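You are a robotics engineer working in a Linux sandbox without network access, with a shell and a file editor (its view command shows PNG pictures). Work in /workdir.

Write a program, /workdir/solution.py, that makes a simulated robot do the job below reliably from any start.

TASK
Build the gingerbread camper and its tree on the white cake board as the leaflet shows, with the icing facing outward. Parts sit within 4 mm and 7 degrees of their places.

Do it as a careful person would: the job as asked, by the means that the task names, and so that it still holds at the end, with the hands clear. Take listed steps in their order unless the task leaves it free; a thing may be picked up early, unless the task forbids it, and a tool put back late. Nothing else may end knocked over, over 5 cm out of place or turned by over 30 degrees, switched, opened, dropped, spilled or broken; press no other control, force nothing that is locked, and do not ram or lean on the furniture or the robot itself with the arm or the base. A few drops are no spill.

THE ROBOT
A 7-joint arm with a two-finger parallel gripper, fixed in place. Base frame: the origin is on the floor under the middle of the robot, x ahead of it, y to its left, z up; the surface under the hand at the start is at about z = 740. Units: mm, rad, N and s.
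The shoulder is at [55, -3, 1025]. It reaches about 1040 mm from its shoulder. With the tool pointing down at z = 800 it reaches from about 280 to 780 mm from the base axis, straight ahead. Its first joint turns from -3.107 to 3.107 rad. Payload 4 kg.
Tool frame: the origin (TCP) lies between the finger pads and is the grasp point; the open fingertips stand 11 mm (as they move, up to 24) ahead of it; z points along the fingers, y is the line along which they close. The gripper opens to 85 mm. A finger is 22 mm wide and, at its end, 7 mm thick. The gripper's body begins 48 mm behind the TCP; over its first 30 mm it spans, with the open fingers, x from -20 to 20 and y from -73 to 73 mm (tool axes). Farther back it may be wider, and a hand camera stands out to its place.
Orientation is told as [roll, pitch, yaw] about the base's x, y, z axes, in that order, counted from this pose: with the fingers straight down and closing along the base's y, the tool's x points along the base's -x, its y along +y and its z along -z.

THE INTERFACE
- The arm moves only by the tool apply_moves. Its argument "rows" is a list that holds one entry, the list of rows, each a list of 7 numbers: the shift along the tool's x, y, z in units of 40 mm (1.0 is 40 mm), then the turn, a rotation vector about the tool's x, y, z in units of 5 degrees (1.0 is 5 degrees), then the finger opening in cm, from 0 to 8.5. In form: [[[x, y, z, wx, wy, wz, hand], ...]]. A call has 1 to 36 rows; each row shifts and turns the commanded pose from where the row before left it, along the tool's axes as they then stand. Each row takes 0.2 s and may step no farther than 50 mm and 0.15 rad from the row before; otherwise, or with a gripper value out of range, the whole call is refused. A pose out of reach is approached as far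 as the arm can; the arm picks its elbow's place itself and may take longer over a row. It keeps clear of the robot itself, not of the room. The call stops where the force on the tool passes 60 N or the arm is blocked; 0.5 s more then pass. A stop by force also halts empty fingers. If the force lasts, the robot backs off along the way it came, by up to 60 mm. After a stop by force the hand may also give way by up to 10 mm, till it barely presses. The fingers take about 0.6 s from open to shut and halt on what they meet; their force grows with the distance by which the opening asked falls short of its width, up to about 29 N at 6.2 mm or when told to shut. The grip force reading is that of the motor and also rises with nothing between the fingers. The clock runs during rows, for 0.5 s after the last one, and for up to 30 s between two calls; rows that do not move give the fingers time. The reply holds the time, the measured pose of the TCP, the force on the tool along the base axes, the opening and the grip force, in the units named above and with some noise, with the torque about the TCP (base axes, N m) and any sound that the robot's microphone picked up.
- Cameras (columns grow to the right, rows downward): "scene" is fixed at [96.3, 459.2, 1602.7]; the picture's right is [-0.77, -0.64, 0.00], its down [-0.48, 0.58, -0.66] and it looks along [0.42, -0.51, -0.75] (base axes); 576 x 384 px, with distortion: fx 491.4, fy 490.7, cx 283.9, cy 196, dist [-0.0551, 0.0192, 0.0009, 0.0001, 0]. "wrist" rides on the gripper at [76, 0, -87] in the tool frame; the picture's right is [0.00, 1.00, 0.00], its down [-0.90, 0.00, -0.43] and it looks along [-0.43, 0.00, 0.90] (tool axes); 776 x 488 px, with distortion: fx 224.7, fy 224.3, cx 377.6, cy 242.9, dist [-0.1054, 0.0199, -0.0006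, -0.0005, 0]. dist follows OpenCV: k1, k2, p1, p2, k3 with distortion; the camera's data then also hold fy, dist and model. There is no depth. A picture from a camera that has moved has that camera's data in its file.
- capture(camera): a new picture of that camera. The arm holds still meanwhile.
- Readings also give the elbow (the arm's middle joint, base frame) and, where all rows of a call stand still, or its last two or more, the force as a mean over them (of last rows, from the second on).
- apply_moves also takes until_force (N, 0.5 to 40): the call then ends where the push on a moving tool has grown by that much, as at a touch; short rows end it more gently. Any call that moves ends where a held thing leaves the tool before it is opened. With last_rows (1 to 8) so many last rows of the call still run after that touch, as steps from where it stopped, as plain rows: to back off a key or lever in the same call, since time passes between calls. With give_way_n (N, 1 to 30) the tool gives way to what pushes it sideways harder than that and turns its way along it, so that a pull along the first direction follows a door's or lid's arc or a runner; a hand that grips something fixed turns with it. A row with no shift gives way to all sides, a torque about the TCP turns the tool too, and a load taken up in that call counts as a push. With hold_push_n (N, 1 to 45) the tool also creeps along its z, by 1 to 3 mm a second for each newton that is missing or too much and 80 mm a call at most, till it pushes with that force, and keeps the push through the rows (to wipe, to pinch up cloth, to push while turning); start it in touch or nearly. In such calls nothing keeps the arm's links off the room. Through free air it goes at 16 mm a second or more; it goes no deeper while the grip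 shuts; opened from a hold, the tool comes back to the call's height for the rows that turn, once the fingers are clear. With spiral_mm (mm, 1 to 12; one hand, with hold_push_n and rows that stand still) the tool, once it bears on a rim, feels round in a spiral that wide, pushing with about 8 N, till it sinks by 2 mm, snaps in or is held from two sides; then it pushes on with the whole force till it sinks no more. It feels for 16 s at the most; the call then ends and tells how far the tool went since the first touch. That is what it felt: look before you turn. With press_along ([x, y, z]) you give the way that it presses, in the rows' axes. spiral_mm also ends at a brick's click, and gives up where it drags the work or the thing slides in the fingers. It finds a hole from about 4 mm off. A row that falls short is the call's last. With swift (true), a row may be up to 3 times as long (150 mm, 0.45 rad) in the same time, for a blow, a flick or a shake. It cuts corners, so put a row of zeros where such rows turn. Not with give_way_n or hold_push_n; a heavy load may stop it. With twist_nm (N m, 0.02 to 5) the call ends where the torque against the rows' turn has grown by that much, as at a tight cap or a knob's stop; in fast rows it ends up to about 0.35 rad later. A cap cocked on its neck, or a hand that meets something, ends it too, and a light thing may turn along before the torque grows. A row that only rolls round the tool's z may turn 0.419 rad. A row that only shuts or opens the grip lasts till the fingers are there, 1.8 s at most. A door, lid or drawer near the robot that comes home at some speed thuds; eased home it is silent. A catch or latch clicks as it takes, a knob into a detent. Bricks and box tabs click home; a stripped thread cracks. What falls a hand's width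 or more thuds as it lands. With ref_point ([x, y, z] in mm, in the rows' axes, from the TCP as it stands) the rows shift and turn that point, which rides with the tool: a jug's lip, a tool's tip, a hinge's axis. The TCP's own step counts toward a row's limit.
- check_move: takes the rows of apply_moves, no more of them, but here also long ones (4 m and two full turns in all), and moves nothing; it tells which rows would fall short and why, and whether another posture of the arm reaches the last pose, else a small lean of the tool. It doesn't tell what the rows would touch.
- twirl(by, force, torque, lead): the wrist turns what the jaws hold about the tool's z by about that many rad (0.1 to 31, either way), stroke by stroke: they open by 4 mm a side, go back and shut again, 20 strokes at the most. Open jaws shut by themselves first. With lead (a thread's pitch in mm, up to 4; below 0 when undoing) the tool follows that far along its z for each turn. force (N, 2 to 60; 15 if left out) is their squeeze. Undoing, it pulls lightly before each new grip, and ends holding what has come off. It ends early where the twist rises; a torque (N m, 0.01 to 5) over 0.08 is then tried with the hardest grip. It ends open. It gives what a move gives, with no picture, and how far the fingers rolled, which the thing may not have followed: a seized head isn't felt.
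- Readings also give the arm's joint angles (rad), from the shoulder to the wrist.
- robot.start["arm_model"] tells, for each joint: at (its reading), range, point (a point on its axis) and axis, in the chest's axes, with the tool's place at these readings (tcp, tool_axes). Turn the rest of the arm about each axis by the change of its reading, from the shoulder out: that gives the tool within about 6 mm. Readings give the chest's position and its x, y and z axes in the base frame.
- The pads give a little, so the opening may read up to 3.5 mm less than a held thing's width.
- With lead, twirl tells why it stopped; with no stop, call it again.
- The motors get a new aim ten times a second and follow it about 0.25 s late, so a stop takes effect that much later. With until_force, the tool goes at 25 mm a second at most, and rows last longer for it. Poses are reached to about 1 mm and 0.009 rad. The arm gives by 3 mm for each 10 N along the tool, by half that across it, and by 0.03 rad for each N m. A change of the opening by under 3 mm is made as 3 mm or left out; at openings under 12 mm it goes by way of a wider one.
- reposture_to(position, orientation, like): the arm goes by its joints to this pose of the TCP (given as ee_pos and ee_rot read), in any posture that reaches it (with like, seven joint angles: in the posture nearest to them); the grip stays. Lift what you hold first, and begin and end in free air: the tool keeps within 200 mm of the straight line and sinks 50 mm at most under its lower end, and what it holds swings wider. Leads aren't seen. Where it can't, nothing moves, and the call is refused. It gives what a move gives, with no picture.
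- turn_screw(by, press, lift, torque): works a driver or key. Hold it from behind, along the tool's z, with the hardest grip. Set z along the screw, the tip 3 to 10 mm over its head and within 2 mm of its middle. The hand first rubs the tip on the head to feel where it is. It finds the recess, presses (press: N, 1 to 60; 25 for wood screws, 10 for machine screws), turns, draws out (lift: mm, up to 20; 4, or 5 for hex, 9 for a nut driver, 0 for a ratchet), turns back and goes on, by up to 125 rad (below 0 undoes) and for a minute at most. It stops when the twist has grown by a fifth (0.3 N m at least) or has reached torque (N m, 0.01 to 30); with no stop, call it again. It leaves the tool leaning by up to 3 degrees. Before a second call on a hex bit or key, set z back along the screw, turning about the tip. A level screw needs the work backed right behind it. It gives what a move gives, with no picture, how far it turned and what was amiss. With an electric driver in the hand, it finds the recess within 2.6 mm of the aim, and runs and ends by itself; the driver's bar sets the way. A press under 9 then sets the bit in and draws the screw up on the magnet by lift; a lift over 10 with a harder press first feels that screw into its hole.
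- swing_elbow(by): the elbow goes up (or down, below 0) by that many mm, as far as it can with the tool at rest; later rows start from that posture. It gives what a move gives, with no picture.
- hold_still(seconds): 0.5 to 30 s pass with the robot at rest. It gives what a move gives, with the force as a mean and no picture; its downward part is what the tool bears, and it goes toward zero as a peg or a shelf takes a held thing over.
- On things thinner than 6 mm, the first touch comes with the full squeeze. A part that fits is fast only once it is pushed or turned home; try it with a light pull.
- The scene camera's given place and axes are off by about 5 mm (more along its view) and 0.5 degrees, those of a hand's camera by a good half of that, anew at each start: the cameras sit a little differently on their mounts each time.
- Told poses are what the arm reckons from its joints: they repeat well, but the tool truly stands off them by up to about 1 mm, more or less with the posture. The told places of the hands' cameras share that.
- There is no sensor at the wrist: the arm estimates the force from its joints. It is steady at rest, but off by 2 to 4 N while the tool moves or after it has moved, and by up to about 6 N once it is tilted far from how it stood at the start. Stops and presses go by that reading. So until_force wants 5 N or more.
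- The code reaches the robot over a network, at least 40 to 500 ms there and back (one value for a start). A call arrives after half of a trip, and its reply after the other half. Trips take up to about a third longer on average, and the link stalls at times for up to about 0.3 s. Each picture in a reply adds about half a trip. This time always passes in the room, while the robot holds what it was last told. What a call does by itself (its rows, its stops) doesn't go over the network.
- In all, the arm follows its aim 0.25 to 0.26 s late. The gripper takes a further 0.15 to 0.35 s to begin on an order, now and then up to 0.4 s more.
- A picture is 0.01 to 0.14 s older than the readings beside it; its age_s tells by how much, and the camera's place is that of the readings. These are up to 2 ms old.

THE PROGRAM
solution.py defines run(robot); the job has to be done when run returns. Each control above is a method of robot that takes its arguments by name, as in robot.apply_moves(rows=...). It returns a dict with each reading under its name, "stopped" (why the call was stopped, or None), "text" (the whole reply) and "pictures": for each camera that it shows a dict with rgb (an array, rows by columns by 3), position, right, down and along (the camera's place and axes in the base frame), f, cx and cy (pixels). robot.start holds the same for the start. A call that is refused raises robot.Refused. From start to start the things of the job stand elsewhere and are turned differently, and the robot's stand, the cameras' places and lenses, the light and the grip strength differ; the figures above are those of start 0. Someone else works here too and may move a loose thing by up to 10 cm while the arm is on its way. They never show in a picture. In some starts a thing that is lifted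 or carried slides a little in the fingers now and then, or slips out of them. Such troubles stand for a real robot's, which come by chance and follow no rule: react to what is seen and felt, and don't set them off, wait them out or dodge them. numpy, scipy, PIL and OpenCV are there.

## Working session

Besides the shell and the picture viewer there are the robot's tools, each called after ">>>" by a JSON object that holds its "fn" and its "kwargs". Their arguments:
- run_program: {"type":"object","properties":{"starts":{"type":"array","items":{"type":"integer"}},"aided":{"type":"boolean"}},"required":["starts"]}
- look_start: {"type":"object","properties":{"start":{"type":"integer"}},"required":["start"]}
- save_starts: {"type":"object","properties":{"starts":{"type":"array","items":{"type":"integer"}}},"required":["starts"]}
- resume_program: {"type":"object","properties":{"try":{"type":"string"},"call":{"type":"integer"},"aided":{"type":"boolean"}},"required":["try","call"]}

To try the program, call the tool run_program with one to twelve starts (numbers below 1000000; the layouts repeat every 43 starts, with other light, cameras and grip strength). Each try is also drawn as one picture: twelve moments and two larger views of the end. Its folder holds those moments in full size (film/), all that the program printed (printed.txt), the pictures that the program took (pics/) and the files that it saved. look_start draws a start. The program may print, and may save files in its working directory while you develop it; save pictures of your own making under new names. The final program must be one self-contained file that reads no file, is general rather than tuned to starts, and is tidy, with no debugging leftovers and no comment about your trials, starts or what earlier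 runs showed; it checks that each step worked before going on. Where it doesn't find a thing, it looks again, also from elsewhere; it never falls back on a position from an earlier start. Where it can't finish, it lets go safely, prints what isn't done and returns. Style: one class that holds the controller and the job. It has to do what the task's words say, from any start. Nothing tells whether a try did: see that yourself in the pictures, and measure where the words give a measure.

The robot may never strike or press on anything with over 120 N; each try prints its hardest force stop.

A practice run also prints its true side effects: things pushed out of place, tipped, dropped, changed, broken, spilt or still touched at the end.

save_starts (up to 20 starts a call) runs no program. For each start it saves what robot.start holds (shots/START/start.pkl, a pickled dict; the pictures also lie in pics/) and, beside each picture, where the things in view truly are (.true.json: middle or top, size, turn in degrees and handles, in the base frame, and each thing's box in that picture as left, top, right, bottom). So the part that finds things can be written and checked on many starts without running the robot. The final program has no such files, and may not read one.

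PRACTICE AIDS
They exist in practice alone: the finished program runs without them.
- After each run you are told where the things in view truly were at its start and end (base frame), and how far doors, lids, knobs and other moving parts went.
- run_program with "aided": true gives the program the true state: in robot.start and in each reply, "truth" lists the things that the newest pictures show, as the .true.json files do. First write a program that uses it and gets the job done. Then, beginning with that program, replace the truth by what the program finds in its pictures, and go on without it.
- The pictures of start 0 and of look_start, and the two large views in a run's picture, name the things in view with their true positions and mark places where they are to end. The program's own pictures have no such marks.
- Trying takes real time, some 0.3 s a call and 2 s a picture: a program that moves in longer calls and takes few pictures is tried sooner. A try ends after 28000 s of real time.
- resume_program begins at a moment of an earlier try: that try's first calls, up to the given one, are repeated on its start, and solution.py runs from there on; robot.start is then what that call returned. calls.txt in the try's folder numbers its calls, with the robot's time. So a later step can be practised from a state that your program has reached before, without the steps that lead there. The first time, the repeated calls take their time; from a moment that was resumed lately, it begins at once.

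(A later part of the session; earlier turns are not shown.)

>>> {"fn": "run_program", "kwargs": {"starts": [56,57,58,59,60,61,62,86,87,88,89,90], "aided": true}}

```text
start 56: the program ran to its end; ended at 1191 s after 592 calls; force stops 0; side effects: none; picture: runs/041_start56/film.png
truly, at the start (base frame, mm): slotted cake board middle [322.0, -493.0, 751.0], turned 139.0 degrees; door side cookie middle [522.0, -187.0, 801.0], turned -161.0 degrees; window side cookie middle [546.0, -258.0, 801.0], turned 19.0 degrees; end wall cookie middle [615.0, -314.0, 793.0], turned -161.0 degrees; chocolate wheel cookie middle [124.0, -604.0, 771.0], turned -100.0 degrees; end wall cookie middle [524.0, -345.0, 793.0], turned -161.0 degrees; chocolate wheel cookie middle [108.0, -695.0, 771.0], turned -100.0 degrees; roof cookie middle [274.0, -832.0, 751.0], turned -23.0 degrees; red gumdrop middle [62.0, -696.0, 772.0], turned -100.0 degrees; green gumdrop middle [81.0, -587.0, 772.0], turned -100.0 degrees; yellow gumdrop middle [72.0, -641.0, 772.0], turned -100.0 degrees; forked tree cookie middle [178.0, -614.0, 792.0], turned -100.0 degrees; pointed tree cookie middle [162.0, -704.0, 796.0], turned -100.0 degrees; large cookie holder middle [546.0, -258.0, 751.0], turned -161.0 degrees; camping bowl middle [711.0, -131.0, 764.0], turned -135.0 degrees
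truly, at the end (base frame, mm): slotted cake board middle [322.0, -493.0, 751.0], turned 139.0 degrees; door side cookie middle [374.0, -489.0, 801.0], turned 139.0 degrees; window side cookie middle [325.0, -545.0, 801.0], turned -41.0 degrees; end wall cookie middle [303.0, -477.0, 793.0], turned -131.0 degrees; chocolate wheel cookie middle [332.0, -571.0, 771.0], turned 139.0 degrees; roof cookie middle [350.0, -517.0, 855.0], turned 139.0 degrees; red gumdrop middle [62.0, -696.0, 772.0], turned -100.0 degrees; green gumdrop middle [81.0, -587.0, 772.0], turned -100.0 degrees; yellow gumdrop middle [141.0, -622.0, 772.0], turned -98.0 degrees; forked tree cookie middle [178.0, -614.0, 792.0], turned -100.0 degrees; pointed tree cookie middle [162.0, -704.0, 796.0], turned -100.0 degrees; small cookie holder middle [126.0, -651.0, 751.0], turned -100.0 degrees
Stopped: the yellow gumdrop could not be seated.
Not done: yellow gumdrop, green gumdrop, red gumdrop, forked tree, pointed tree.

start 57: the program ran to its end; ended at 725 s after 424 calls; force stops 0; side effects: none; picture: runs/041_start57/film.png
truly, at the start (base frame, mm): slotted cake board middle [311.0, -438.0, 751.0], turned -89.0 degrees; door side cookie middle [499.0, -204.0, 801.0], turned -121.0 degrees; window side cookie middle [563.0, -243.0, 801.0], turned 59.0 degrees; end wall cookie middle [652.0, -241.0, 793.0], turned -121.0 degrees; chocolate wheel cookie middle [82.0, -575.0, 771.0], turned -138.0 degrees; end wall cookie middle [602.0, -323.0, 793.0], turned -121.0 degrees; chocolate wheel cookie middle [14.0, -637.0, 771.0], turned -138.0 degrees; roof cookie middle [167.0, -765.0, 751.0], turned -55.0 degrees; red gumdrop middle [-23.0, -610.0, 772.0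], turned -138.0 degrees; green gumdrop middle [58.0, -536.0, 772.0], turned -138.0 degrees; yellow gumdrop middle [17.0, -573.0, 772.0], turned -138.0 degrees; forked tree cookie middle [119.0, -616.0, 792.0], turned -138.0 degrees; pointed tree cookie middle [51.0, -678.0, 796.0], turned -138.0 degrees; small cookie holder middle [54.0, -613.0, 751.0], turned -138.0 degrees
truly, at the end (base frame, mm): slotted cake board middle [311.0, -438.0, 751.0], turned -89.0 degrees; door side cookie middle [274.0, -401.0, 801.0], turned -89.0 degrees; window side cookie middle [347.0, -401.0, 801.0], turned 91.0 degrees; chocolate wheel cookie middle [257.0, -380.0, 771.0], turned -89.0 degrees; roof cookie middle [310.0, -401.0, 855.0], turned -89.0 degrees; red gumdrop middle [309.0, -351.0, 861.0], turned -104.0 degrees; green gumdrop middle [289.0, -452.0, 861.0], turned -119.0 degrees; yellow gumdrop middle [334.0, -451.0, 861.0], turned -89.0 degrees; forked tree cookie middle [312.0, -531.0, 792.0], turned -89.0 degrees; pointed tree cookie middle [312.0, -531.0, 809.0], turned 1.0 degrees; leaflet middle [525.0, -687.0, 873.0], turned -136.0 degrees; large cookie holder middle [563.0, -243.0, 751.0], turned -121.0 degrees; small cookie holder middle [54.0, -613.0, 751.0], turned -138.0 degrees
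The camper and its tree are built.

start 58: the program ran to its end; ended at 519 s after 304 calls; force stops 1, the hardest at 64 N; side effects: none; picture: runs/041_start58/film.png
truly, at the start (base frame, mm): slotted cake board middle [379.0, -303.0, 751.0], turned -147.0 degrees; door side cookie middle [528.0, -65.0, 801.0], turned -116.0 degrees; window side cookie middle [595.0, -97.0, 801.0], turned 64.0 degrees; end wall cookie middle [684.0, -86.0, 793.0], turned -116.0 degrees; chocolate wheel cookie middle [135.0, -389.0, 771.0], turned -143.0 degrees; end wall cookie middle [642.0, -173.0, 793.0], turned -116.0 degrees; chocolate wheel cookie middle [62.0, -445.0, 771.0], turned -143.0 degrees; roof cookie middle [235.0, -623.0, 751.0], turned -83.0 degrees; red gumdrop middle [28.0, -414.0, 772.0], turned -143.0 degrees; green gumdrop middle [116.0, -348.0, 772.0], turned -143.0 degrees; yellow gumdrop middle [72.0, -381.0, 772.0], turned -143.0 degrees; forked tree cookie middle [169.0, -433.0, 792.0], turned -143.0 degrees; pointed tree cookie middle [95.0, -489.0, 796.0], turned -143.0 degrees; small cookie holder middle [105.0, -425.0, 751.0], turned -143.0 degrees
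truly, at the end (base frame, mm): slotted cake board middle [379.0, -303.0, 751.0], turned -147.0 degrees; door side cookie middle [390.0, -251.0, 801.0], turned -147.0 degrees; window side cookie middle [430.0, -313.0, 801.0], turned 33.0 degrees; end wall cookie middle [462.0, -248.0, 793.0], turned 123.0 degrees; chocolate wheel cookie middle [399.0, -226.0, 771.0], turned -147.0 degrees; roof cookie middle [410.0, -282.0, 855.0], turned -147.0 degrees; red gumdrop middle [28.0, -414.0, 772.0], turned -143.0 degrees; green gumdrop middle [116.0, -348.0, 772.0], turned -143.0 degrees; yellow gumdrop middle [130.0, -413.0, 772.0], turned -143.0 degrees; forked tree cookie middle [169.0, -433.0, 792.0], turned -143.0 degrees; pointed tree cookie middle [95.0, -489.0, 796.0], turned -143.0 degrees; large cookie holder middle [595.0, -97.0, 751.0], turned -116.0 degrees; camping bowl middle [711.0, 81.0, 764.0], turned -135.0 degrees; camping bowl middle [856.0, 85.0, 764.0], turned -135.0 degrees; camping bowl middle [714.0, 226.0, 764.0], turned -135.0 degrees
Stopped: the yellow gumdrop was not found.
Not done: yellow gumdrop, green gumdrop, red gumdrop, forked tree, pointed tree.

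start 59: the program ran to its end; ended at 623 s after 408 calls; force stops 0; side effects: none; picture: runs/041_start59/film.png
truly, at the start (base frame, mm): slotted cake board middle [517.0, -146.0, 751.0], turned -103.0 degrees; door side cookie middle [513.0, 161.0, 801.0], turned -100.0 degrees; window side cookie middle [587.0, 148.0, 801.0], turned 80.0 degrees; end wall cookie middle [669.0, 182.0, 793.0], turned -100.0 degrees; chocolate wheel cookie middle [389.0, -399.0, 771.0], turned -94.0 degrees; end wall cookie middle [652.0, 87.0, 793.0], turned -100.0 degrees; chocolate wheel cookie middle [383.0, -491.0, 771.0], turned -94.0 degrees; roof cookie middle [581.0, -492.0, 751.0], turned 178.0 degrees; red gumdrop middle [337.0, -497.0, 772.0], turned -94.0 degrees; green gumdrop middle [344.0, -387.0, 772.0], turned -94.0 degrees; yellow gumdrop middle [341.0, -442.0, 772.0], turned -94.0 degrees; forked tree cookie middle [444.0, -403.0, 792.0], turned -94.0 degrees; pointed tree cookie middle [437.0, -494.0, 796.0], turned -94.0 degrees; leaflet middle [769.0, -210.0, 873.0], turned -91.0 degrees; small cookie holder middle [396.0, -446.0, 751.0], turned -94.0 degrees; large cookie holder middle [587.0, 148.0, 751.0], turned -100.0 degrees
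truly, at the end (base frame, mm): slotted cake board middle [517.0, -146.0, 751.0], turned -103.0 degrees; door side cookie middle [489.0, -102.0, 801.0], turned -103.0 degrees; window side cookie middle [561.0, -118.0, 801.0], turned 77.0 degrees; end wall cookie middle [511.0, -169.0, 793.0], turned -13.0 degrees; chocolate wheel cookie middle [479.0, -76.0, 771.0], turned -103.0 degrees; roof cookie middle [525.0, -111.0, 856.0], turned -103.0 degrees; red gumdrop middle [537.0, -62.0, 861.0], turned -42.0 degrees; green gumdrop middle [493.0, -155.0, 861.0], turned -43.0 degrees; yellow gumdrop middle [536.0, -164.0, 861.0], turned -42.0 degrees; forked tree cookie middle [496.0, -236.0, 792.0], turned -103.0 degrees; pointed tree cookie middle [496.0, -236.0, 809.0], turned -13.0 degrees; leaflet middle [769.0, -210.0, 873.0], turned -91.0 degrees; large cookie holder middle [587.0, 148.0, 751.0], turned -100.0 degrees; small cookie holder middle [396.0, -445.0, 751.0], turned -94.0 degrees
The camper and its tree are built.

start 60: the program ran to its end; ended at 848 s after 452 calls; force stops 0; side effects: none; picture: runs/041_start60/film.png
truly, at the start (base frame, mm): slotted cake board middle [435.0, -393.0, 751.0], turned -29.0 degrees; door side cookie middle [609.0, -222.0, 801.0], turned -124.0 degrees; window side cookie middle [671.0, -264.0, 801.0], turned 56.0 degrees; end wall cookie middle [760.0, -266.0, 793.0], turned -124.0 degrees; chocolate wheel cookie middle [212.0, -517.0, 771.0], turned -145.0 degrees; end wall cookie middle [706.0, -346.0, 793.0], turned -124.0 degrees; chocolate wheel cookie middle [136.0, -569.0, 771.0], turned -145.0 degrees; roof cookie middle [363.0, -644.0, 751.0], turned 67.0 degrees; red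 gumdrop middle [103.0, -537.0, 772.0], turned -145.0 degrees; green gumdrop middle [194.0, -475.0, 772.0], turned -145.0 degrees; yellow gumdrop middle [148.0, -506.0, 772.0], turned -145.0 degrees; forked tree cookie middle [243.0, -562.0, 792.0], turned -145.0 degrees; pointed tree cookie middle [167.0, -614.0, 796.0], turned -145.0 degrees; large cookie holder middle [671.0, -264.0, 751.0], turned -124.0 degrees
truly, at the end (base frame, mm): slotted cake board middle [435.0, -393.0, 751.0], turned -29.0 degrees; door side cookie middle [384.0, -408.0, 801.0], turned -29.0 degrees; window side cookie middle [420.0, -343.0, 801.0], turned 151.0 degrees; end wall cookie middle [348.0, -346.0, 793.0], turned -119.0 degrees; chocolate wheel cookie middle [358.0, -411.0, 771.0], turned 151.0 degrees; roof cookie middle [403.0, -375.0, 856.0], turned -29.0 degrees; red gumdrop middle [359.0, -352.0, 861.0], turned -120.0 degrees; green gumdrop middle [436.0, -419.0, 861.0], turned -121.0 degrees; yellow gumdrop middle [458.0, -380.0, 861.0], turned -119.0 degrees; forked tree cookie middle [517.0, -438.0, 792.0], turned -28.0 degrees; pointed tree cookie middle [517.0, -437.0, 809.0], turned -118.0 degrees; large cookie holder middle [671.0, -264.0, 751.0], turned -124.0 degrees; leaflet middle [607.0, -668.0, 873.0], turned -135.0 degrees; small cookie holder middle [180.0, -551.0, 751.0], turned -145.0 degrees
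The camper and its tree are built.

start 61: the program ran to its end; ended at 832 s after 461 calls; force stops 0; side effects: none; picture: runs/041_start61/film.png
truly, at the start (base frame, mm): slotted cake board middle [370.0, -495.0, 751.0], turned 108.0 degrees; door side cookie middle [496.0, -230.0, 801.0], turned -134.0 degrees; window side cookie middle [551.0, -282.0, 801.0], turned 46.0 degrees; end wall cookie middle [638.0, -299.0, 793.0], turned -134.0 degrees; chocolate wheel cookie middle [201.0, -644.0, 771.0], turned -154.0 degrees; end wall cookie middle [572.0, -368.0, 793.0], turned -134.0 degrees; chocolate wheel cookie middle [118.0, -684.0, 771.0], turned -154.0 degrees; roof cookie middle [305.0, -836.0, 751.0], turned -156.0 degrees; red gumdrop middle [90.0, -648.0, 772.0], turned -154.0 degrees; green gumdrop middle [189.0, -600.0, 772.0], turned -154.0 degrees; yellow gumdrop middle [140.0, -624.0, 772.0], turned -154.0 degrees; forked tree cookie middle [225.0, -693.0, 792.0], turned -154.0 degrees; pointed tree cookie middle [142.0, -734.0, 796.0], turned -154.0 degrees; large cookie holder middle [551.0, -282.0, 751.0], turned -134.0 degrees
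truly, at the end (base frame, mm): slotted cake board middle [370.0, -495.0, 751.0], turned 108.0 degrees; door side cookie middle [416.0, -518.0, 801.0], turned 108.0 degrees; window side cookie middle [346.0, -542.0, 801.0], turned -72.0 degrees; chocolate wheel cookie middle [338.0, -567.0, 771.0], turned -72.0 degrees; roof cookie middle [381.0, -531.0, 855.0], turned 108.0 degrees; red gumdrop middle [396.0, -580.0, 861.0], turned -132.0 degrees; green gumdrop middle [387.0, -477.0, 861.0], turned -131.0 degrees; yellow gumdrop middle [344.0, -491.0, 861.0], turned -133.0 degrees; forked tree cookie middle [340.0, -407.0, 792.0], turned -72.0 degrees; pointed tree cookie middle [340.0, -407.0, 809.0], turned 18.0 degrees; large cookie holder middle [551.0, -282.0, 751.0], turned -134.0 degrees; leaflet middle [658.0, -702.0, 873.0], turned -126.0 degrees; small cookie holder middle [164.0, -673.0, 751.0], turned -154.0 degrees
The camper and its tree are built.

start 62: the program ran to its end; ended at 703 s after 436 calls; force stops 0; side effects: none; picture: runs/041_start62/film.png
truly, at the start (base frame, mm): slotted cake board middle [287.0, -540.0, 751.0], turned -61.0 degrees; door side cookie middle [501.0, -236.0, 801.0], turned -140.0 degrees; window side cookie middle [549.0, -293.0, 801.0], turned 40.0 degrees; end wall cookie middle [634.0, -320.0, 793.0], turned -140.0 degrees; chocolate wheel cookie middle [83.0, -617.0, 771.0], turned -126.0 degrees; end wall cookie middle [561.0, -381.0, 793.0], turned -140.0 degrees; chocolate wheel cookie middle [30.0, -692.0, 771.0], turned -126.0 degrees; roof cookie middle [250.0, -836.0, 751.0], turned -108.0 degrees; red gumdrop middle [-12.0, -673.0, 772.0], turned -126.0 degrees; green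 gumdrop middle [52.0, -583.0, 772.0], turned -126.0 degrees; yellow gumdrop middle [20.0, -628.0, 772.0], turned -126.0 degrees; forked tree cookie middle [128.0, -649.0, 792.0], turned -126.0 degrees; pointed tree cookie middle [75.0, -724.0, 796.0], turned -126.0 degrees; small cookie holder middle [65.0, -660.0, 751.0], turned -126.0 degrees
truly, at the end (base frame, mm): slotted cake board middle [287.0, -540.0, 751.0], turned -61.0 degrees; door side cookie middle [236.0, -526.0, 801.0], turned -61.0 degrees; window side cookie middle [301.0, -490.0, 801.0], turned 119.0 degrees; chocolate wheel cookie middle [304.0, -463.0, 771.0], turned 119.0 degrees; end wall cookie middle [238.0, -454.0, 793.0], turned -151.0 degrees; roof cookie middle [270.0, -509.0, 855.0], turned -61.0 degrees; red gumdrop middle [245.0, -466.0, 861.0], turned -89.0 degrees; green gumdrop middle [275.0, -564.0, 861.0], turned -90.0 degrees; yellow gumdrop middle [313.0, -542.0, 861.0], turned -90.0 degrees; forked tree cookie middle [332.0, -622.0, 792.0], turned -61.0 degrees; pointed tree cookie middle [332.0, -621.0, 809.0], turned -151.0 degrees; leaflet middle [610.0, -720.0, 873.0], turned -141.0 degrees; small cookie holder middle [65.0, -660.0, 751.0], turned -126.0 degrees; large cookie holder middle [549.0, -293.0, 751.0], turned -140.0 degrees
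The camper and its tree are built.

start 86: the program ran to its end; ended at 628 s after 422 calls; force stops 0; side effects: none; picture: runs/041_start86/film.png
truly, at the start (base frame, mm): slotted cake board middle [482.0, -109.0, 751.0], turned -18.0 degrees; door side cookie middle [454.0, 194.0, 801.0], turned -72.0 degrees; window side cookie middle [525.0, 218.0, 801.0], turned 108.0 degrees; end wall cookie middle [581.0, 287.0, 793.0], turned -72.0 degrees; chocolate wheel cookie middle [365.0, -360.0, 771.0], turned -93.0 degrees; end wall cookie middle [611.0, 196.0, 793.0], turned -72.0 degrees; chocolate wheel cookie middle [360.0, -452.0, 771.0], turned -93.0 degrees; roof cookie middle [569.0, -335.0, 751.0], turned 179.0 degrees; red gumdrop middle [314.0, -458.0, 772.0], turned -93.0 degrees; green gumdrop middle [321.0, -349.0, 772.0], turned -93.0 degrees; yellow gumdrop middle [318.0, -404.0, 772.0], turned -93.0 degrees; forked tree cookie middle [420.0, -364.0, 792.0], turned -93.0 degrees; pointed tree cookie middle [415.0, -456.0, 796.0], turned -93.0 degrees; leaflet middle [787.0, -144.0, 873.0], turned -89.0 degrees; small cookie holder middle [373.0, -407.0, 751.0], turned -93.0 degrees; large cookie holder middle [525.0, 218.0, 751.0], turned -72.0 degrees
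truly, at the end (base frame, mm): slotted cake board middle [482.0, -109.0, 751.0], turned -18.0 degrees; door side cookie middle [436.0, -134.0, 801.0], turned -18.0 degrees; window side cookie middle [459.0, -63.0, 801.0], turned 162.0 degrees; end wall cookie middle [388.0, -80.0, 793.0], turned -108.0 degrees; chocolate wheel cookie middle [410.0, -142.0, 771.0], turned 162.0 degrees; roof cookie middle [449.0, -99.0, 855.0], turned -18.0 degrees; red gumdrop middle [401.0, -84.0, 861.0], turned -47.0 degrees; green gumdrop middle [490.0, -135.0, 861.0], turned -49.0 degrees; yellow gumdrop middle [503.0, -94.0, 861.0], turned -48.0 degrees; forked tree cookie middle [571.0, -138.0, 792.0], turned -18.0 degrees; pointed tree cookie middle [572.0, -138.0, 809.0], turned 72.0 degrees; leaflet middle [787.0, -144.0, 873.0], turned -89.0 degrees; large cookie holder middle [525.0, 218.0, 751.0], turned -72.0 degrees; small cookie holder middle [373.0, -407.0, 751.0], turned -93.0 degrees
The camper and its tree are built.

start 87: the program ran to its end; ended at 703 s after 411 calls; force stops 0; side effects: none; picture: runs/041_start87/film.png
truly, at the start (base frame, mm): slotted cake board middle [344.0, -504.0, 751.0], turned -34.0 degrees; door side cookie middle [495.0, -235.0, 801.0], turned -134.0 degrees; window side cookie middle [549.0, -287.0, 801.0], turned 46.0 degrees; end wall cookie middle [636.0, -305.0, 793.0], turned -134.0 degrees; chocolate wheel cookie middle [139.0, -564.0, 771.0], turned -133.0 degrees; end wall cookie middle [570.0, -374.0, 793.0], turned -134.0 degrees; chocolate wheel cookie middle [77.0, -632.0, 771.0], turned -133.0 degrees; roof cookie middle [198.0, -800.0, 751.0], turned -152.0 degrees; red gumdrop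 middle [37.0, -608.0, 772.0], turned -133.0 degrees; green gumdrop middle [112.0, -527.0, 772.0], turned -133.0 degrees; yellow gumdrop middle [75.0, -567.0, 772.0], turned -133.0 degrees; forked tree cookie middle [179.0, -602.0, 792.0], turned -133.0 degrees; pointed tree cookie middle [117.0, -669.0, 796.0], turned -133.0 degrees; large cookie holder middle [549.0, -287.0, 751.0], turned -134.0 degrees; camping bowl middle [711.0, -131.0, 764.0], turned -135.0 degrees; camping bowl middle [714.0, 14.0, 764.0], turned -135.0 degrees
truly, at the end (base frame, mm): slotted cake board middle [344.0, -504.0, 751.0], turned -34.0 degrees; door side cookie middle [292.0, -514.0, 801.0], turned -34.0 degrees; window side cookie middle [335.0, -453.0, 801.0], turned 146.0 degrees; end wall cookie middle [262.0, -448.0, 793.0], turned -124.0 degrees; chocolate wheel cookie middle [266.0, -515.0, 771.0], turned 146.0 degrees; roof cookie middle [313.0, -484.0, 855.0], turned -35.0 degrees; red gumdrop middle [272.0, -456.0, 861.0], turned -94.0 degrees; green gumdrop middle [342.0, -531.0, 861.0], turned -125.0 degrees; yellow gumdrop middle [366.0, -494.0, 861.0], turned -93.0 degrees; forked tree cookie middle [420.0, -556.0, 792.0], turned -34.0 degrees; pointed tree cookie middle [420.0, -556.0, 809.0], turned -124.0 degrees; leaflet middle [577.0, -721.0, 873.0], turned -141.0 degrees; large cookie holder middle [549.0, -287.0, 751.0], turned -134.0 degrees; small cookie holder middle [115.0, -605.0, 751.0], turned -133.0 degrees
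The camper and its tree are built.

start 88: the program ran to its end; ended at 597 s after 407 calls; force stops 0; side effects: none; picture: runs/041_start88/film.png
truly, at the start (base frame, mm): slotted cake board middle [521.0, -448.0, 751.0], turned -143.0 degrees; door side cookie middle [608.0, -79.0, 801.0], turned -140.0 degrees; window side cookie middle [656.0, -137.0, 801.0], turned 40.0 degrees; end wall cookie middle [742.0, -163.0, 793.0], turned -140.0 degrees; chocolate wheel cookie middle [277.0, -545.0, 771.0], turned -127.0 degrees; end wall cookie middle [668.0, -225.0, 793.0], turned -140.0 degrees; chocolate wheel cookie middle [221.0, -619.0, 771.0], turned -127.0 degrees; roof cookie middle [375.0, -306.0, 751.0], turned -174.0 degrees; red gumdrop middle [180.0, -599.0, 772.0], turned -127.0 degrees; green gumdrop middle [246.0, -511.0, 772.0], turned -127.0 degrees; yellow gumdrop middle [213.0, -555.0, 772.0], turned -127.0 degrees; forked tree cookie middle [321.0, -578.0, 792.0], turned -127.0 degrees; pointed tree cookie middle [265.0, -652.0, 796.0], turned -127.0 degrees; large cookie holder middle [656.0, -137.0, 751.0], turned -140.0 degrees; camping bowl middle [817.0, -25.0, 764.0], turned -135.0 degrees
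truly, at the end (base frame, mm): slotted cake board middle [521.0, -448.0, 751.0], turned -143.0 degrees; door side cookie middle [528.0, -397.0, 801.0], turned -143.0 degrees; window side cookie middle [572.0, -456.0, 801.0], turned 37.0 degrees; end wall cookie middle [501.0, -464.0, 793.0], turned -53.0 degrees; chocolate wheel cookie middle [536.0, -371.0, 771.0], turned -143.0 degrees; roof cookie middle [550.0, -426.0, 855.0], turned -143.0 degrees; red gumdrop middle [590.0, -396.0, 861.0], turned -84.0 degrees; green gumdrop middle [497.0, -439.0, 861.0], turned -113.0 degrees; yellow gumdrop middle [524.0, -474.0, 861.0], turned -113.0 degrees; forked tree cookie middle [446.0, -505.0, 792.0], turned 37.0 degrees; pointed tree cookie middle [446.0, -505.0, 809.0], turned -53.0 degrees; leaflet middle [700.0, -650.0, 873.0], turned -128.0 degrees; large cookie holder middle [656.0, -137.0, 751.0], turned -140.0 degrees; small cookie holder middle [257.0, -588.0, 751.0], turned -127.0 degrees
The camper and its tree are built.

start 89: the program ran to its end; ended at 633 s after 435 calls; force stops 0; side effects: none; picture: runs/041_start89/film.png
truly, at the start (base frame, mm): slotted cake board middle [350.0, -362.0, 751.0], turned -25.0 degrees; door side cookie middle [519.0, -175.0, 801.0], turned -134.0 degrees; window side cookie middle [573.0, -227.0, 801.0], turned 46.0 degrees; end wall cookie middle [660.0, -245.0, 793.0], turned -134.0 degrees; chocolate wheel cookie middle [66.0, -507.0, 771.0], turned -129.0 degrees; end wall cookie middle [593.0, -314.0, 793.0], turned -134.0 degrees; chocolate wheel cookie middle [9.0, -578.0, 771.0], turned -129.0 degrees; roof cookie middle [227.0, -627.0, 751.0], turned -166.0 degrees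; red gumdrop middle [-32.0, -557.0, 772.0], turned -129.0 degrees; green gumdrop middle [37.0, -472.0, 772.0], turned -129.0 degrees; yellow gumdrop middle [3.0, -514.0, 772.0], turned -129.0 degrees; forked tree cookie middle [109.0, -541.0, 792.0], turned -129.0 degrees; pointed tree cookie middle [52.0, -613.0, 796.0], turned -129.0 degrees; large cookie holder middle [573.0, -227.0, 751.0], turned -134.0 degrees; leaflet middle [602.0, -522.0, 873.0], turned -139.0 degrees; camping bowl middle [675.0, -25.0, 764.0], turned -135.0 degrees
truly, at the end (base frame, mm): slotted cake board middle [350.0, -362.0, 751.0], turned -25.0 degrees; door side cookie middle [301.0, -380.0, 801.0], turned -26.0 degrees; window side cookie middle [333.0, -313.0, 801.0], turned 155.0 degrees; end wall cookie middle [260.0, -320.0, 793.0], turned -115.0 degrees; chocolate wheel cookie middle [274.0, -384.0, 771.0], turned 154.0 degrees; roof cookie middle [318.0, -347.0, 855.0], turned -26.0 degrees; red gumdrop middle [273.0, -326.0, 861.0], turned -85.0 degrees; green gumdrop middle [354.0, -389.0, 861.0], turned -85.0 degrees; yellow gumdrop middle [372.0, -349.0, 861.0], turned -85.0 degrees; forked tree cookie middle [435.0, -402.0, 792.0], turned -25.0 degrees; pointed tree cookie middle [435.0, -402.0, 809.0], turned -115.0 degrees; leaflet middle [602.0, -522.0, 873.0], turned -139.0 degrees; large cookie holder middle [573.0, -227.0, 751.0], turned -134.0 degrees
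The camper and its tree are built.

start 90: the program ran to its end; ended at 678 s after 447 calls; force stops 0; side effects: none; picture: runs/041_start90/film.png
truly, at the start (base frame, mm): slotted cake board middle [500.0, -84.0, 751.0], turned -82.0 degrees; door side cookie middle [430.0, 212.0, 801.0], turned -77.0 degrees; window side cookie middle [503.0, 229.0, 801.0], turned 103.0 degrees; end wall cookie middle [565.0, 293.0, 793.0], turned -77.0 degrees; chocolate wheel cookie middle [360.0, -341.0, 771.0], turned -86.0 degrees; end wall cookie middle [587.0, 199.0, 793.0], turned -77.0 degrees; chocolate wheel cookie middle [367.0, -432.0, 771.0], turned -86.0 degrees; roof cookie middle [562.0, -353.0, 751.0], turned 2.0 degrees; red gumdrop middle [323.0, -445.0, 772.0], turned -86.0 degrees; green gumdrop middle [315.0, -335.0, 772.0], turned -86.0 degrees; yellow gumdrop middle [319.0, -390.0, 772.0], turned -86.0 degrees; forked tree cookie middle [415.0, -336.0, 792.0], turned -86.0 degrees; pointed tree cookie middle [422.0, -428.0, 796.0], turned -86.0 degrees; leaflet middle [793.0, -2.0, 873.0], turned -90.0 degrees; large cookie holder middle [503.0, 229.0, 751.0], turned -77.0 degrees; small cookie holder middle [374.0, -386.0, 751.0], turned -86.0 degrees
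truly, at the end (base frame, mm): slotted cake board middle [500.0, -84.0, 751.0], turned -82.0 degrees; door side cookie middle [458.0, -52.0, 801.0], turned -82.0 degrees; window side cookie middle [531.0, -43.0, 801.0], turned 98.0 degrees; end wall cookie middle [503.0, -109.0, 793.0], turned 8.0 degrees; chocolate wheel cookie middle [439.0, -33.0, 771.0], turned -82.0 degrees; roof cookie middle [495.0, -48.0, 855.0], turned -82.0 degrees; red gumdrop middle [488.0, 1.0, 861.0], turned -21.0 degrees; green gumdrop middle [480.0, -100.0, 861.0], turned -52.0 degrees; yellow gumdrop middle [524.0, -94.0, 861.0], turned -51.0 degrees; forked tree cookie middle [512.0, -176.0, 792.0], turned -82.0 degrees; pointed tree cookie middle [512.0, -176.0, 809.0], turned 8.0 degrees; leaflet middle [793.0, -2.0, 873.0], turned -90.0 degrees; large cookie holder middle [503.0, 229.0, 751.0], turned -77.0 degrees; small cookie holder middle [374.0, -386.0, 751.0], turned -86.0 degrees
The camper and its tree are built.
```

```bash
cd /workdir && python3 dev/judge.py '041_*' 2>&1 | cut -c1-220
```

```text
041_start56 BAD yellow off 217 yaw 0 tilt 0; green off 287 yaw 0 tilt 0; red gum off 368 yaw 0 tilt 0; forked off 196 yaw 59 tilt 0; pointed off 287 yaw 31 tilt 0 worst 367.8 closings 15 maxF 5.9 views 176
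     [yellow gumdrop] PICK FAILED
     [yellow gumdrop] NOTE survey [ 140.7 -621.1  771.5] tilt 1 toward 79 misfit 0.38
     [yellow gumdrop] PICK FAILED
     [yellow gumdrop] NOTE survey [ 140.6 -621.2  771.7] tilt 1 toward 164 misfit 0.34
     [yellow gumdrop] PICK FAILED
     [yellow gumdrop] NOTE survey [ 140.8 -621.   771.4] tilt 0 toward 138 misfit 0.38
     [yellow gumdrop] PICK FAILED
     [yellow gumdrop] NOTE survey [ 140.7 -621.   771.4] tilt 0 toward 155 misfit 0.39
     [yellow gumdrop] PICK FAILED
     [yellow gumdrop] NOTE survey [ 140.7 -621.2  771.6] tilt 1 toward -157 misfit 0.34
041_start57 OK worst 0.9 closings 19 maxF 7.0 views 101
     [red gumdrop] PICK FAILED
     [red gumdrop] NOTE survey [  36.1 -594.9  771.2] tilt 0 toward -37 misfit 0.41
041_start58 BAD yellow off 279 yaw 0 tilt 0; green off 262 yaw 0 tilt 0; red gum off 461 yaw 0 tilt 0; forked off 154 yaw 4 tilt 0; pointed off 247 yaw 86 tilt 0 worst 461.3 closings 14 maxF 5.6 views 74
     [yellow gumdrop] PICK FAILED
     [yellow gumdrop] stopped: stopped in row 15: the force on the tool passed its limit at 64 N (the readings are from after the stop); the commanded pose is now the measured one [  0.3 -14.7
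     [yellow gumdrop] stopped: stopped in row 1: the force on the tool changed by as much as was asked; the commanded pose now lies on the row's line, as far along as the tool got [-4.520e+01 
     [yellow gumdrop] stopped: stopped in row 1: the force on the tool changed by as much as was asked; the commanded pose now lies on the row's line, as far along as the tool got [  41.2   54
     [yellow gumdrop] stopped: stopped in row 1: the force on the tool changed by as much as was asked; the commanded pose now lies on the row's line, as far along as the tool got [  58.2  -40
     [yellow gumdrop] stopped: stopped in row 1: the held thing left the tool; the commanded pose is now the measured one [ -32.5  -93.9 -143.7    3.     1.9   -1.6] [-4.9, 3.7, 2.6] 0.0
     [yellow gumdrop] stopped: stopped in row 1: the force on the tool changed by as much as was asked; the commanded pose now lies on the row's line, as far along as the tool got [ -82.9  -33
     [yellow gumdrop] lag [-2.5 -3.1  4.3  0.7  0.4  0.3] [] [-0.511, 0.328, 0.15, 1.452, -0.042, 1.356, -1.674]
     [yellow gumdrop] GAVE UP the yellow gumdrop was not found
041_start59 OK worst 1.5 closings 20 maxF 5.1 views 91
041_start60 OK worst 1.3 closings 27 maxF 3.6 views 91
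041_start61 OK worst 2.4 closings 24 maxF 6.1 views 107
     [yellow gumdrop] NOTE survey [ 343.  -491.   861.7] tilt 6 toward -100 misfit 0.65
041_start62 OK worst 2.2 closings 21 maxF 5.3 views 99
     [red gumdrop] NOTE survey [ 244.9 -465.4  862. ] tilt 5 toward -86 misfit 0.59
041_start86 OK worst 2.7 closings 19 maxF 5.4 views 99
     [red gumdrop] NOTE survey [400.7 -84.2 861.7] tilt 4 toward -60 misfit 0.66
041_start87 OK worst 1.6 closings 21 maxF 7.3 views 91
041_start88 OK worst 1.3 closings 24 maxF 6.0 views 91
     in-hand: [(40, 'window side', [0.4, -0.2, 0.8], 4)]
041_start89 OK worst 2.2 closings 21 maxF 7.6 views 99
     [red gumdrop] NOTE survey [ 273.  -325.9  861.7] tilt 7 toward 142 misfit 0.45
041_start90 OK worst 1.2 closings 25 maxF 3.7 views 92
```

```bash
cd /workdir && sed -n '/STEP yellow/,$p' runs/041_start56/log.txt | cut -c1-170 | head -50; echo ======; sed -n '/STEP yellow/,$p' runs/041_start58/log.txt | cut -c1-220 | head -60
```

```text
STEP yellow gumdrop 531.2
   plan yellow gumdrop: cost 0.1 roof heading 0 pitch 0 lean 0 goal 5
   v69 fit small holder: [ 0.09 -0.02 -0.05] +-[0.09 0.09 0.08] share 0.89 n 462 colour 0.90 area 23267 least 0.82
   v69 fit yellow gumdrop: [-0.37  0.33] +-[0.44 0.33] share 1.00 n 28 colour 0.97 area 256 least 1.00
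   v70 fit small holder: [-0.43  0.22 -0.02] +-[0.07 0.07 0.06] share 0.74 n 339 colour 0.88 area 48939 least 0.69
   v70 fit yellow gumdrop: [-0.16  0.24] +-[2.53 1.76] share 0.02 n 1 colour 0.50 area 622 least 0.03
   PICK FAILED
   v71 fit small holder: [-0.05 -0.12  0.09] +-[0.1  0.07 0.07] share 0.87 n 465 colour 0.87 area 22129 least 0.79
   v72 fit yellow gumdrop: [ 2.   -0.08] +-[0.27 0.28] share 1.00 n 34 colour 0.97 area 365 least 1.00
   silhouettes 5 [(np.float64(2.6), 0.0, 0.0, 1.0), (np.float64(2.7), 0.0, 0.0, 1.0), (np.float64(13.1), -0.6, -0.8, -0.1), (np.float64(13.5), 0.8, -0.6, -0.0)]
   NOTE survey [ 140.7 -621.1  771.5] tilt 1 toward 79 misfit 0.38
   plan yellow gumdrop: cost 0.3 roof heading 0 pitch 0 lean 0 goal 5
   v79 fit small holder: [-0.15  0.16 -0.06] +-[0.1  0.08 0.08] share 0.89 n 447 colour 0.90 area 19850 least 0.84
   v79 fit yellow gumdrop: [-0.3  -0.02] +-[0.44 0.38] share 0.89 n 25 colour 0.92 area 257 least 0.81
   v80 fit small holder: [0.2  0.02 0.03] +-[0.08 0.06 0.07] share 0.76 n 330 colour 0.91 area 36218 least 0.67
   v80 fit yellow gumdrop: [ 0.87 -0.37] +-[0.31 0.27] share 0.91 n 20 colour 0.98 area 285 least 0.85
   v81 fit yellow gumdrop: [0. 0.] +-[2. 2.] share 0.00 n 0 colour 0.00 area 0 least 0.00
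   PICK FAILED
   v82 fit small holder: [-0.01 -0.22  0.05] +-[0.1  0.08 0.07] share 0.92 n 491 colour 0.90 area 22053 least 0.84
   v83 fit yellow gumdrop: [0.53 0.5 ] +-[0.42 0.4 ] share 1.00 n 28 colour 0.96 area 259 least 1.00
   v83 fit yellow gumdrop: [0. 0.] +-[4. 4.] share 0.00 n 0 colour 0.50 area 247 least 0.07
   v83 fit yellow gumdrop: [ 1.24 -0.83] +-[2.39 3.38] share 0.09 n 2 colour 0.49 area 240 least 0.10
   silhouettes 5 [(np.float64(2.4), -0.0, 0.0, 1.0), (np.float64(13.6), -0.7, -0.7, -0.0), (np.float64(13.8), -0.6, -0.8, -0.1), (np.float64(14.1), 0.7, -0.7, -0.1)]
   NOTE survey [ 140.6 -621.2  771.7] tilt 1 toward 164 misfit 0.34
   plan yellow gumdrop: cost 0.3 roof heading 0 pitch 0 lean 0 goal 5
   v90 fit small holder: [-0.09  0.07 -0.07] +-[0.1  0.08 0.08] share 0.89 n 439 colour 0.90 area 19976 least 0.84
   v90 fit yellow gumdrop: [-0.21  0.21] +-[0.44 0.39] share 0.89 n 25 colour 0.94 area 257 least 0.80
   v91 fit small holder: [0.41 0.21 0.04] +-[0.09 0.06 0.07] share 0.76 n 342 colour 0.91 area 36388 least 0.67
   v91 fit yellow gumdrop: [ 0.83 -0.46] +-[0.35 0.26] share 1.00 n 22 colour 0.97 area 290 least 1.00
   v92 fit yellow gumdrop: [0. 0.] +-[2. 2.] share 0.00 n 0 colour 0.30 area 3 least 0.00
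   PICK FAILED
   v93 fit small holder: [-0.34 -0.33  0.01] +-[0.1  0.07 0.07] share 0.92 n 496 colour 0.91 area 22048 least 0.83
   v94 fit yellow gumdrop: [ 0.33 -0.42] +-[0.36 0.37] share 1.00 n 28 colour 0.96 area 252 least 1.00
   v94 fit yellow gumdrop: [0. 0.] +-[4. 4.] share 0.00 n 0 colour 0.50 area 247 least 0.07
   v94 fit yellow gumdrop: [ 1.05 -1.99] +-[1.05 1.19] share 0.13 n 3 colour 0.46 area 233 least 0.17
   silhouettes 5 [(np.float64(2.6), -0.0, 0.0, 1.0), (np.float64(14.1), -0.7, -0.7, -0.0), (np.float64(14.3), -0.5, -0.8, -0.2), (np.float64(14.5), 0.7, -0.7, -0.1)]
   NOTE survey [ 140.8 -621.   771.4] tilt 0 toward 138 misfit 0.38
   plan yellow gumdrop: cost 0.3 roof heading 0 pitch 0 lean 0 goal 5
   v101 fit small holder: [-0.45  0.44 -0.07] +-[0.1  0.08 0.08] share 0.89 n 447 colour 0.90 area 20047 least 0.83
   v101 fit yellow gumdrop: [-0.58  0.01] +-[0.43 0.34] share 0.86 n 24 colour 0.93 area 259 least 0.75
   v102 fit small holder: [0.74 0.02 0.03] +-[0.09 0.06 0.06] share 0.73 n 343 colour 0.91 area 36114 least 0.63
   v102 fit yellow gumdrop: [ 0.88 -0.68] +-[0.32 0.28] share 0.90 n 19 colour 0.98 area 233 least 0.84
   v103 fit yellow gumdrop: [0. 0.] +-[2. 2.] share 0.00 n 0 colour 0.00 area 0 least 0.00
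   PICK FAILED
   v104 fit small holder: [-0.27 -0.52  0.03] +-[0.1  0.07 0.07] share 0.91 n 488 colour 0.90 area 22072 least 0.79
   v105 fit yellow gumdrop: [0.45 0.59] +-[0.45 0.42] share 1.00 n 28 colour 0.96 area 257 least 1.00
   v105 fit yellow gumdrop: [ 1.79 -0.83] +-[2.29 3.29] share 0.04 n 1 colour 0.49 area 229 least 0.09
   silhouettes 5 [(np.float64(2.9), -0.0, 0.0, 1.0), (np.float64(14.1), -0.7, -0.7, -0.0), (np.float64(14.3), -0.6, -0.8, -0.2), (np.float64(14.9), 0.4, 0.9, -0.1)]
   NOTE survey [ 140.7 -621.   771.4] tilt 0 toward 155 misfit 0.39
   plan yellow gumdrop: cost 0.3 roof heading 0 pitch 0 lean 0 goal 5
======
STEP yellow gumdrop 416.6
   plan yellow gumdrop: cost 0.1 roof heading 60 pitch 0 lean 0 goal 1
   v57 fit small holder: [ 0.17 -0.36  0.08] +-[0.1  0.08 0.07] share 0.92 n 494 colour 0.91 area 25361 least 0.81
   v57 fit yellow gumdrop: [-0.22 -0.42] +-[0.48 0.55] share 1.00 n 27 colour 0.96 area 246 least 1.00
   v58 fit small holder: [ 0.01 -0.08 -0.06] +-[0.07 0.05 0.05] share 0.69 n 367 colour 0.87 area 59384 least 0.54
   v58 fit yellow gumdrop: [0. 0.] +-[3. 3.] share 0.00 n 0 colour 0.53 area 549 least 0.02
   PICK FAILED
   v59 fit small holder: [-0.18  0.15  0.09] +-[0.1  0.09 0.08] share 0.88 n 474 colour 0.87 area 20371 least 0.85
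   v60 fit yellow gumdrop: [-1.93 -2.51] +-[1.19 1.36] share 0.24 n 6 colour 0.51 area 215 least 0.17
   v61 fit yellow gumdrop: [-2.85 -2.19] +-[0.72 1.05] share 0.18 n 6 colour 0.52 area 341 least 0.09
   v61 fit yellow gumdrop: [-1.57 -1.23] +-[0.78 0.8 ] share 0.21 n 7 colour 0.49 area 353 least 0.13
   v61 fit yellow gumdrop: [ 1.26 -2.74] +-[0.89 0.69] share 0.15 n 5 colour 0.48 area 353 least 0.12
   v61 fit yellow gumdrop: [-0.87 -0.42] +-[1.03 0.85] share 0.38 n 8 colour 0.46 area 198 least 0.35
   v62 fit yellow gumdrop: [-0.02 -0.08] +-[4.   3.97] share 0.00 n 0 colour 0.50 area 168 least 0.14
   v62 fit yellow gumdrop: [-5.13  1.  ] +-[0.8  0.76] share 0.48 n 10 colour 0.36 area 144 least 0.52
   v62 fit yellow gumdrop: [0. 0.] +-[4. 4.] share 0.00 n 0 colour 0.49 area 150 least 0.15
   v62 fit yellow gumdrop: [-2.83 -0.69] +-[1.07 1.28] share 0.20 n 4 colour 0.52 area 131 least 0.26
   v63 fit yellow gumdrop: [0. 0.] +-[4. 4.] share 0.00 n 0 colour 0.50 area 126 least 0.19
   v63 fit yellow gumdrop: [ 1.32 -0.79] +-[1.83 1.89] share 0.43 n 6 colour 0.49 area 114 least 0.37
   v63 fit yellow gumdrop: [ 0.13 -4.72] +-[1.19 1.13] share 0.40 n 6 colour 0.49 area 111 least 0.49
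   v63 fit yellow gumdrop: [-2.13 -0.44] +-[1.49 2.11] share 0.27 n 4 colour 0.52 area 105 least 0.37
   v64 fit yellow gumdrop: [-4.39 -0.56] +-[1.03 1.2 ] share 0.27 n 6 colour 0.50 area 159 least 0.27
   v64 fit yellow gumdrop: [ 1.24 -3.8 ] +-[1.98 1.24] share 0.30 n 6 colour 0.50 area 141 least 0.30
   v64 fit yellow gumdrop: [0. 0.] +-[4. 4.] share 0.00 n 0 colour 0.51 area 111 least 0.20
   v64 fit yellow gumdrop: [0. 0.] +-[4. 4.] share 0.00 n 0 colour 0.00 area 0 least 0.00
   v65 fit yellow gumdrop: [-0.41 -1.8 ] +-[1.31 0.83] share 0.18 n 4 colour 0.49 area 231 least 0.17
   v65 fit yellow gumdrop: [-1.75  2.62] +-[3.44 2.57] share 0.11 n 1 colour 0.37 area 101 least 0.26
   v65 fit yellow gumdrop: [ 0.86 -1.55] +-[0.95 1.09] share 1.00 n 19 colour 0.81 area 123 least 1.00
   v65 fit yellow gumdrop: [-2.84 -1.13] +-[2.65 1.9 ] share 0.67 n 4 colour 0.32 area 14 least 0.75
   v65 fit yellow gumdrop: [0.15 1.01] +-[2.47 3.1 ] share 0.12 n 2 colour 0.50 area 97 least 0.33
   stopped: stopped in row 15: the force on the tool passed its limit at 64 N (the readings are from after the stop); the commanded pose is now the measured one [  0.3 -14.7 -43.7   2.3   1.4   1.3] [-4.0, 3.0, 1.7] 0.4
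   stopped: stopped in row 1: the force on the tool changed by as much as was asked; the commanded pose now lies on the row's line, as far along as the tool got [-4.520e+01  7.980e+01 -1.314e+02 -1.100e+00  1.000e-01  1.
   stopped: stopped in row 1: the force on the tool changed by as much as was asked; the commanded pose now lies on the row's line, as far along as the tool got [  41.2   54.2 -143.1   -2.6    3.6    1.2] [-5.3, 4.1, 4.2
   stopped: stopped in row 1: the force on the tool changed by as much as was asked; the commanded pose now lies on the row's line, as far along as the tool got [  58.2  -40.9 -152.8    0.6    6.3   -0.3] [-6.2, 4.4, 2.6
   stopped: stopped in row 1: the held thing left the tool; the commanded pose is now the measured one [ -32.5  -93.9 -143.7    3.     1.9   -1.6] [-4.9, 3.7, 2.6] 0.0
   stopped: stopped in row 1: the force on the tool changed by as much as was asked; the commanded pose now lies on the row's line, as far along as the tool got [ -82.9  -33.4 -151.6    1.8   -3.5   -1.9] [-10.5, 7.4, 5.
   lag [-2.5 -3.1  4.3  0.7  0.4  0.3] [] [-0.511, 0.328, 0.15, 1.452, -0.042, 1.356, -1.674]
   v72 fit yellow gumdrop: [0. 0.] +-[4. 4.] share 0.00 n 0 colour 0.38 area 5 least 0.00
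   v72 fit yellow gumdrop: [-1.31  0.62] +-[2.1  1.17] share 0.11 n 2 colour 0.54 area 251 least 0.19
   v72 fit yellow gumdrop: [-1.39 -1.26] +-[3.01 2.79] share 0.33 n 2 colour 0.49 area 48 least 0.51
   v74 fit yellow gumdrop: [0. 0.] +-[4. 4.] share 0.00 n 0 colour 0.00 area 0 least 0.00
GAVE UP the yellow gumdrop was not found
```

```bash
cd /workdir && cat dev/show.py | head -60; python3 dev/show.py 041_start58 f 60 61 62 63 65 66; grep -n "" runs/041_start58/calls.txt | sed -n 268,304p | cut -c1-260
```

```text
import sys; sys.path.insert(0,'/workdir/dev')
from lib import *
def loadv(run,n):
    d=pickle.load(open(glob.glob(f'/workdir/runs/{run}*')[0]+f'/v{n:03d}.pkl','rb'))
    d['picture']['rgb']=cv2.imdecode(d['picture']['rgb'],1)
    return d
def raw(run,n,crop=(240,150,520,360),s=1.85):
    d=loadv(run,n); im=d['picture']['rgb']
    if crop: im=im[crop[1]:crop[3],crop[0]:crop[2]]
    im=cv2.resize((255*(im/255)**.7).astype(np.uint8),None,fx=s,fy=s,interpolation=cv2.INTER_CUBIC)
    cv2.putText(im,f"{n} {d['by']}",(4,16),0,.55,(255,255,0),1); return im
if __name__=='__main__':
    run=sys.argv[1]; full=sys.argv[2]=='f'
    ns=[int(a) for a in sys.argv[3:]]
    tile([raw(run,n,None,1) if full else raw(run,n) for n in ns])
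268:268 436.9 s apply_moves
269:269 437.1 s capture
270:270 443.6 s apply_moves
271:271 443.8 s capture
272:272 447.6 s apply_moves
273:273 447.8 s capture
274:274 452.2 s apply_moves
275:275 452.4 s capture
276:276 459.9 s apply_moves
277:277 460.1 s capture
278:278 467.9 s apply_moves
279:279 468.1 s capture
280:280 473.4 s apply_moves
281:281 473.6 s capture
282:282 476.6 s apply_moves
283:283 478.2 s apply_moves
284:284 478.4 s capture
285:285 481.5 s apply_moves
286:286 483.1 s apply_moves
287:287 483.2 s capture
288:288 485.8 s apply_moves
289:289 487.3 s apply_moves
290:290 487.5 s capture
291:291 490.3 s apply_moves
292:292 491.5 s apply_moves
293:293 492.8 s hold_still
294:294 492.9 s capture
295:295 496.5 s apply_moves
296:296 498.1 s apply_moves
297:297 498.3 s capture
298:298 502.5 s apply_moves
299:299 502.6 s capture
300:300 510.1 s apply_moves
301:301 510.3 s capture
302:302 517.3 s apply_moves
303:303 517.5 s capture
304:304 519.0 s apply_moves
```

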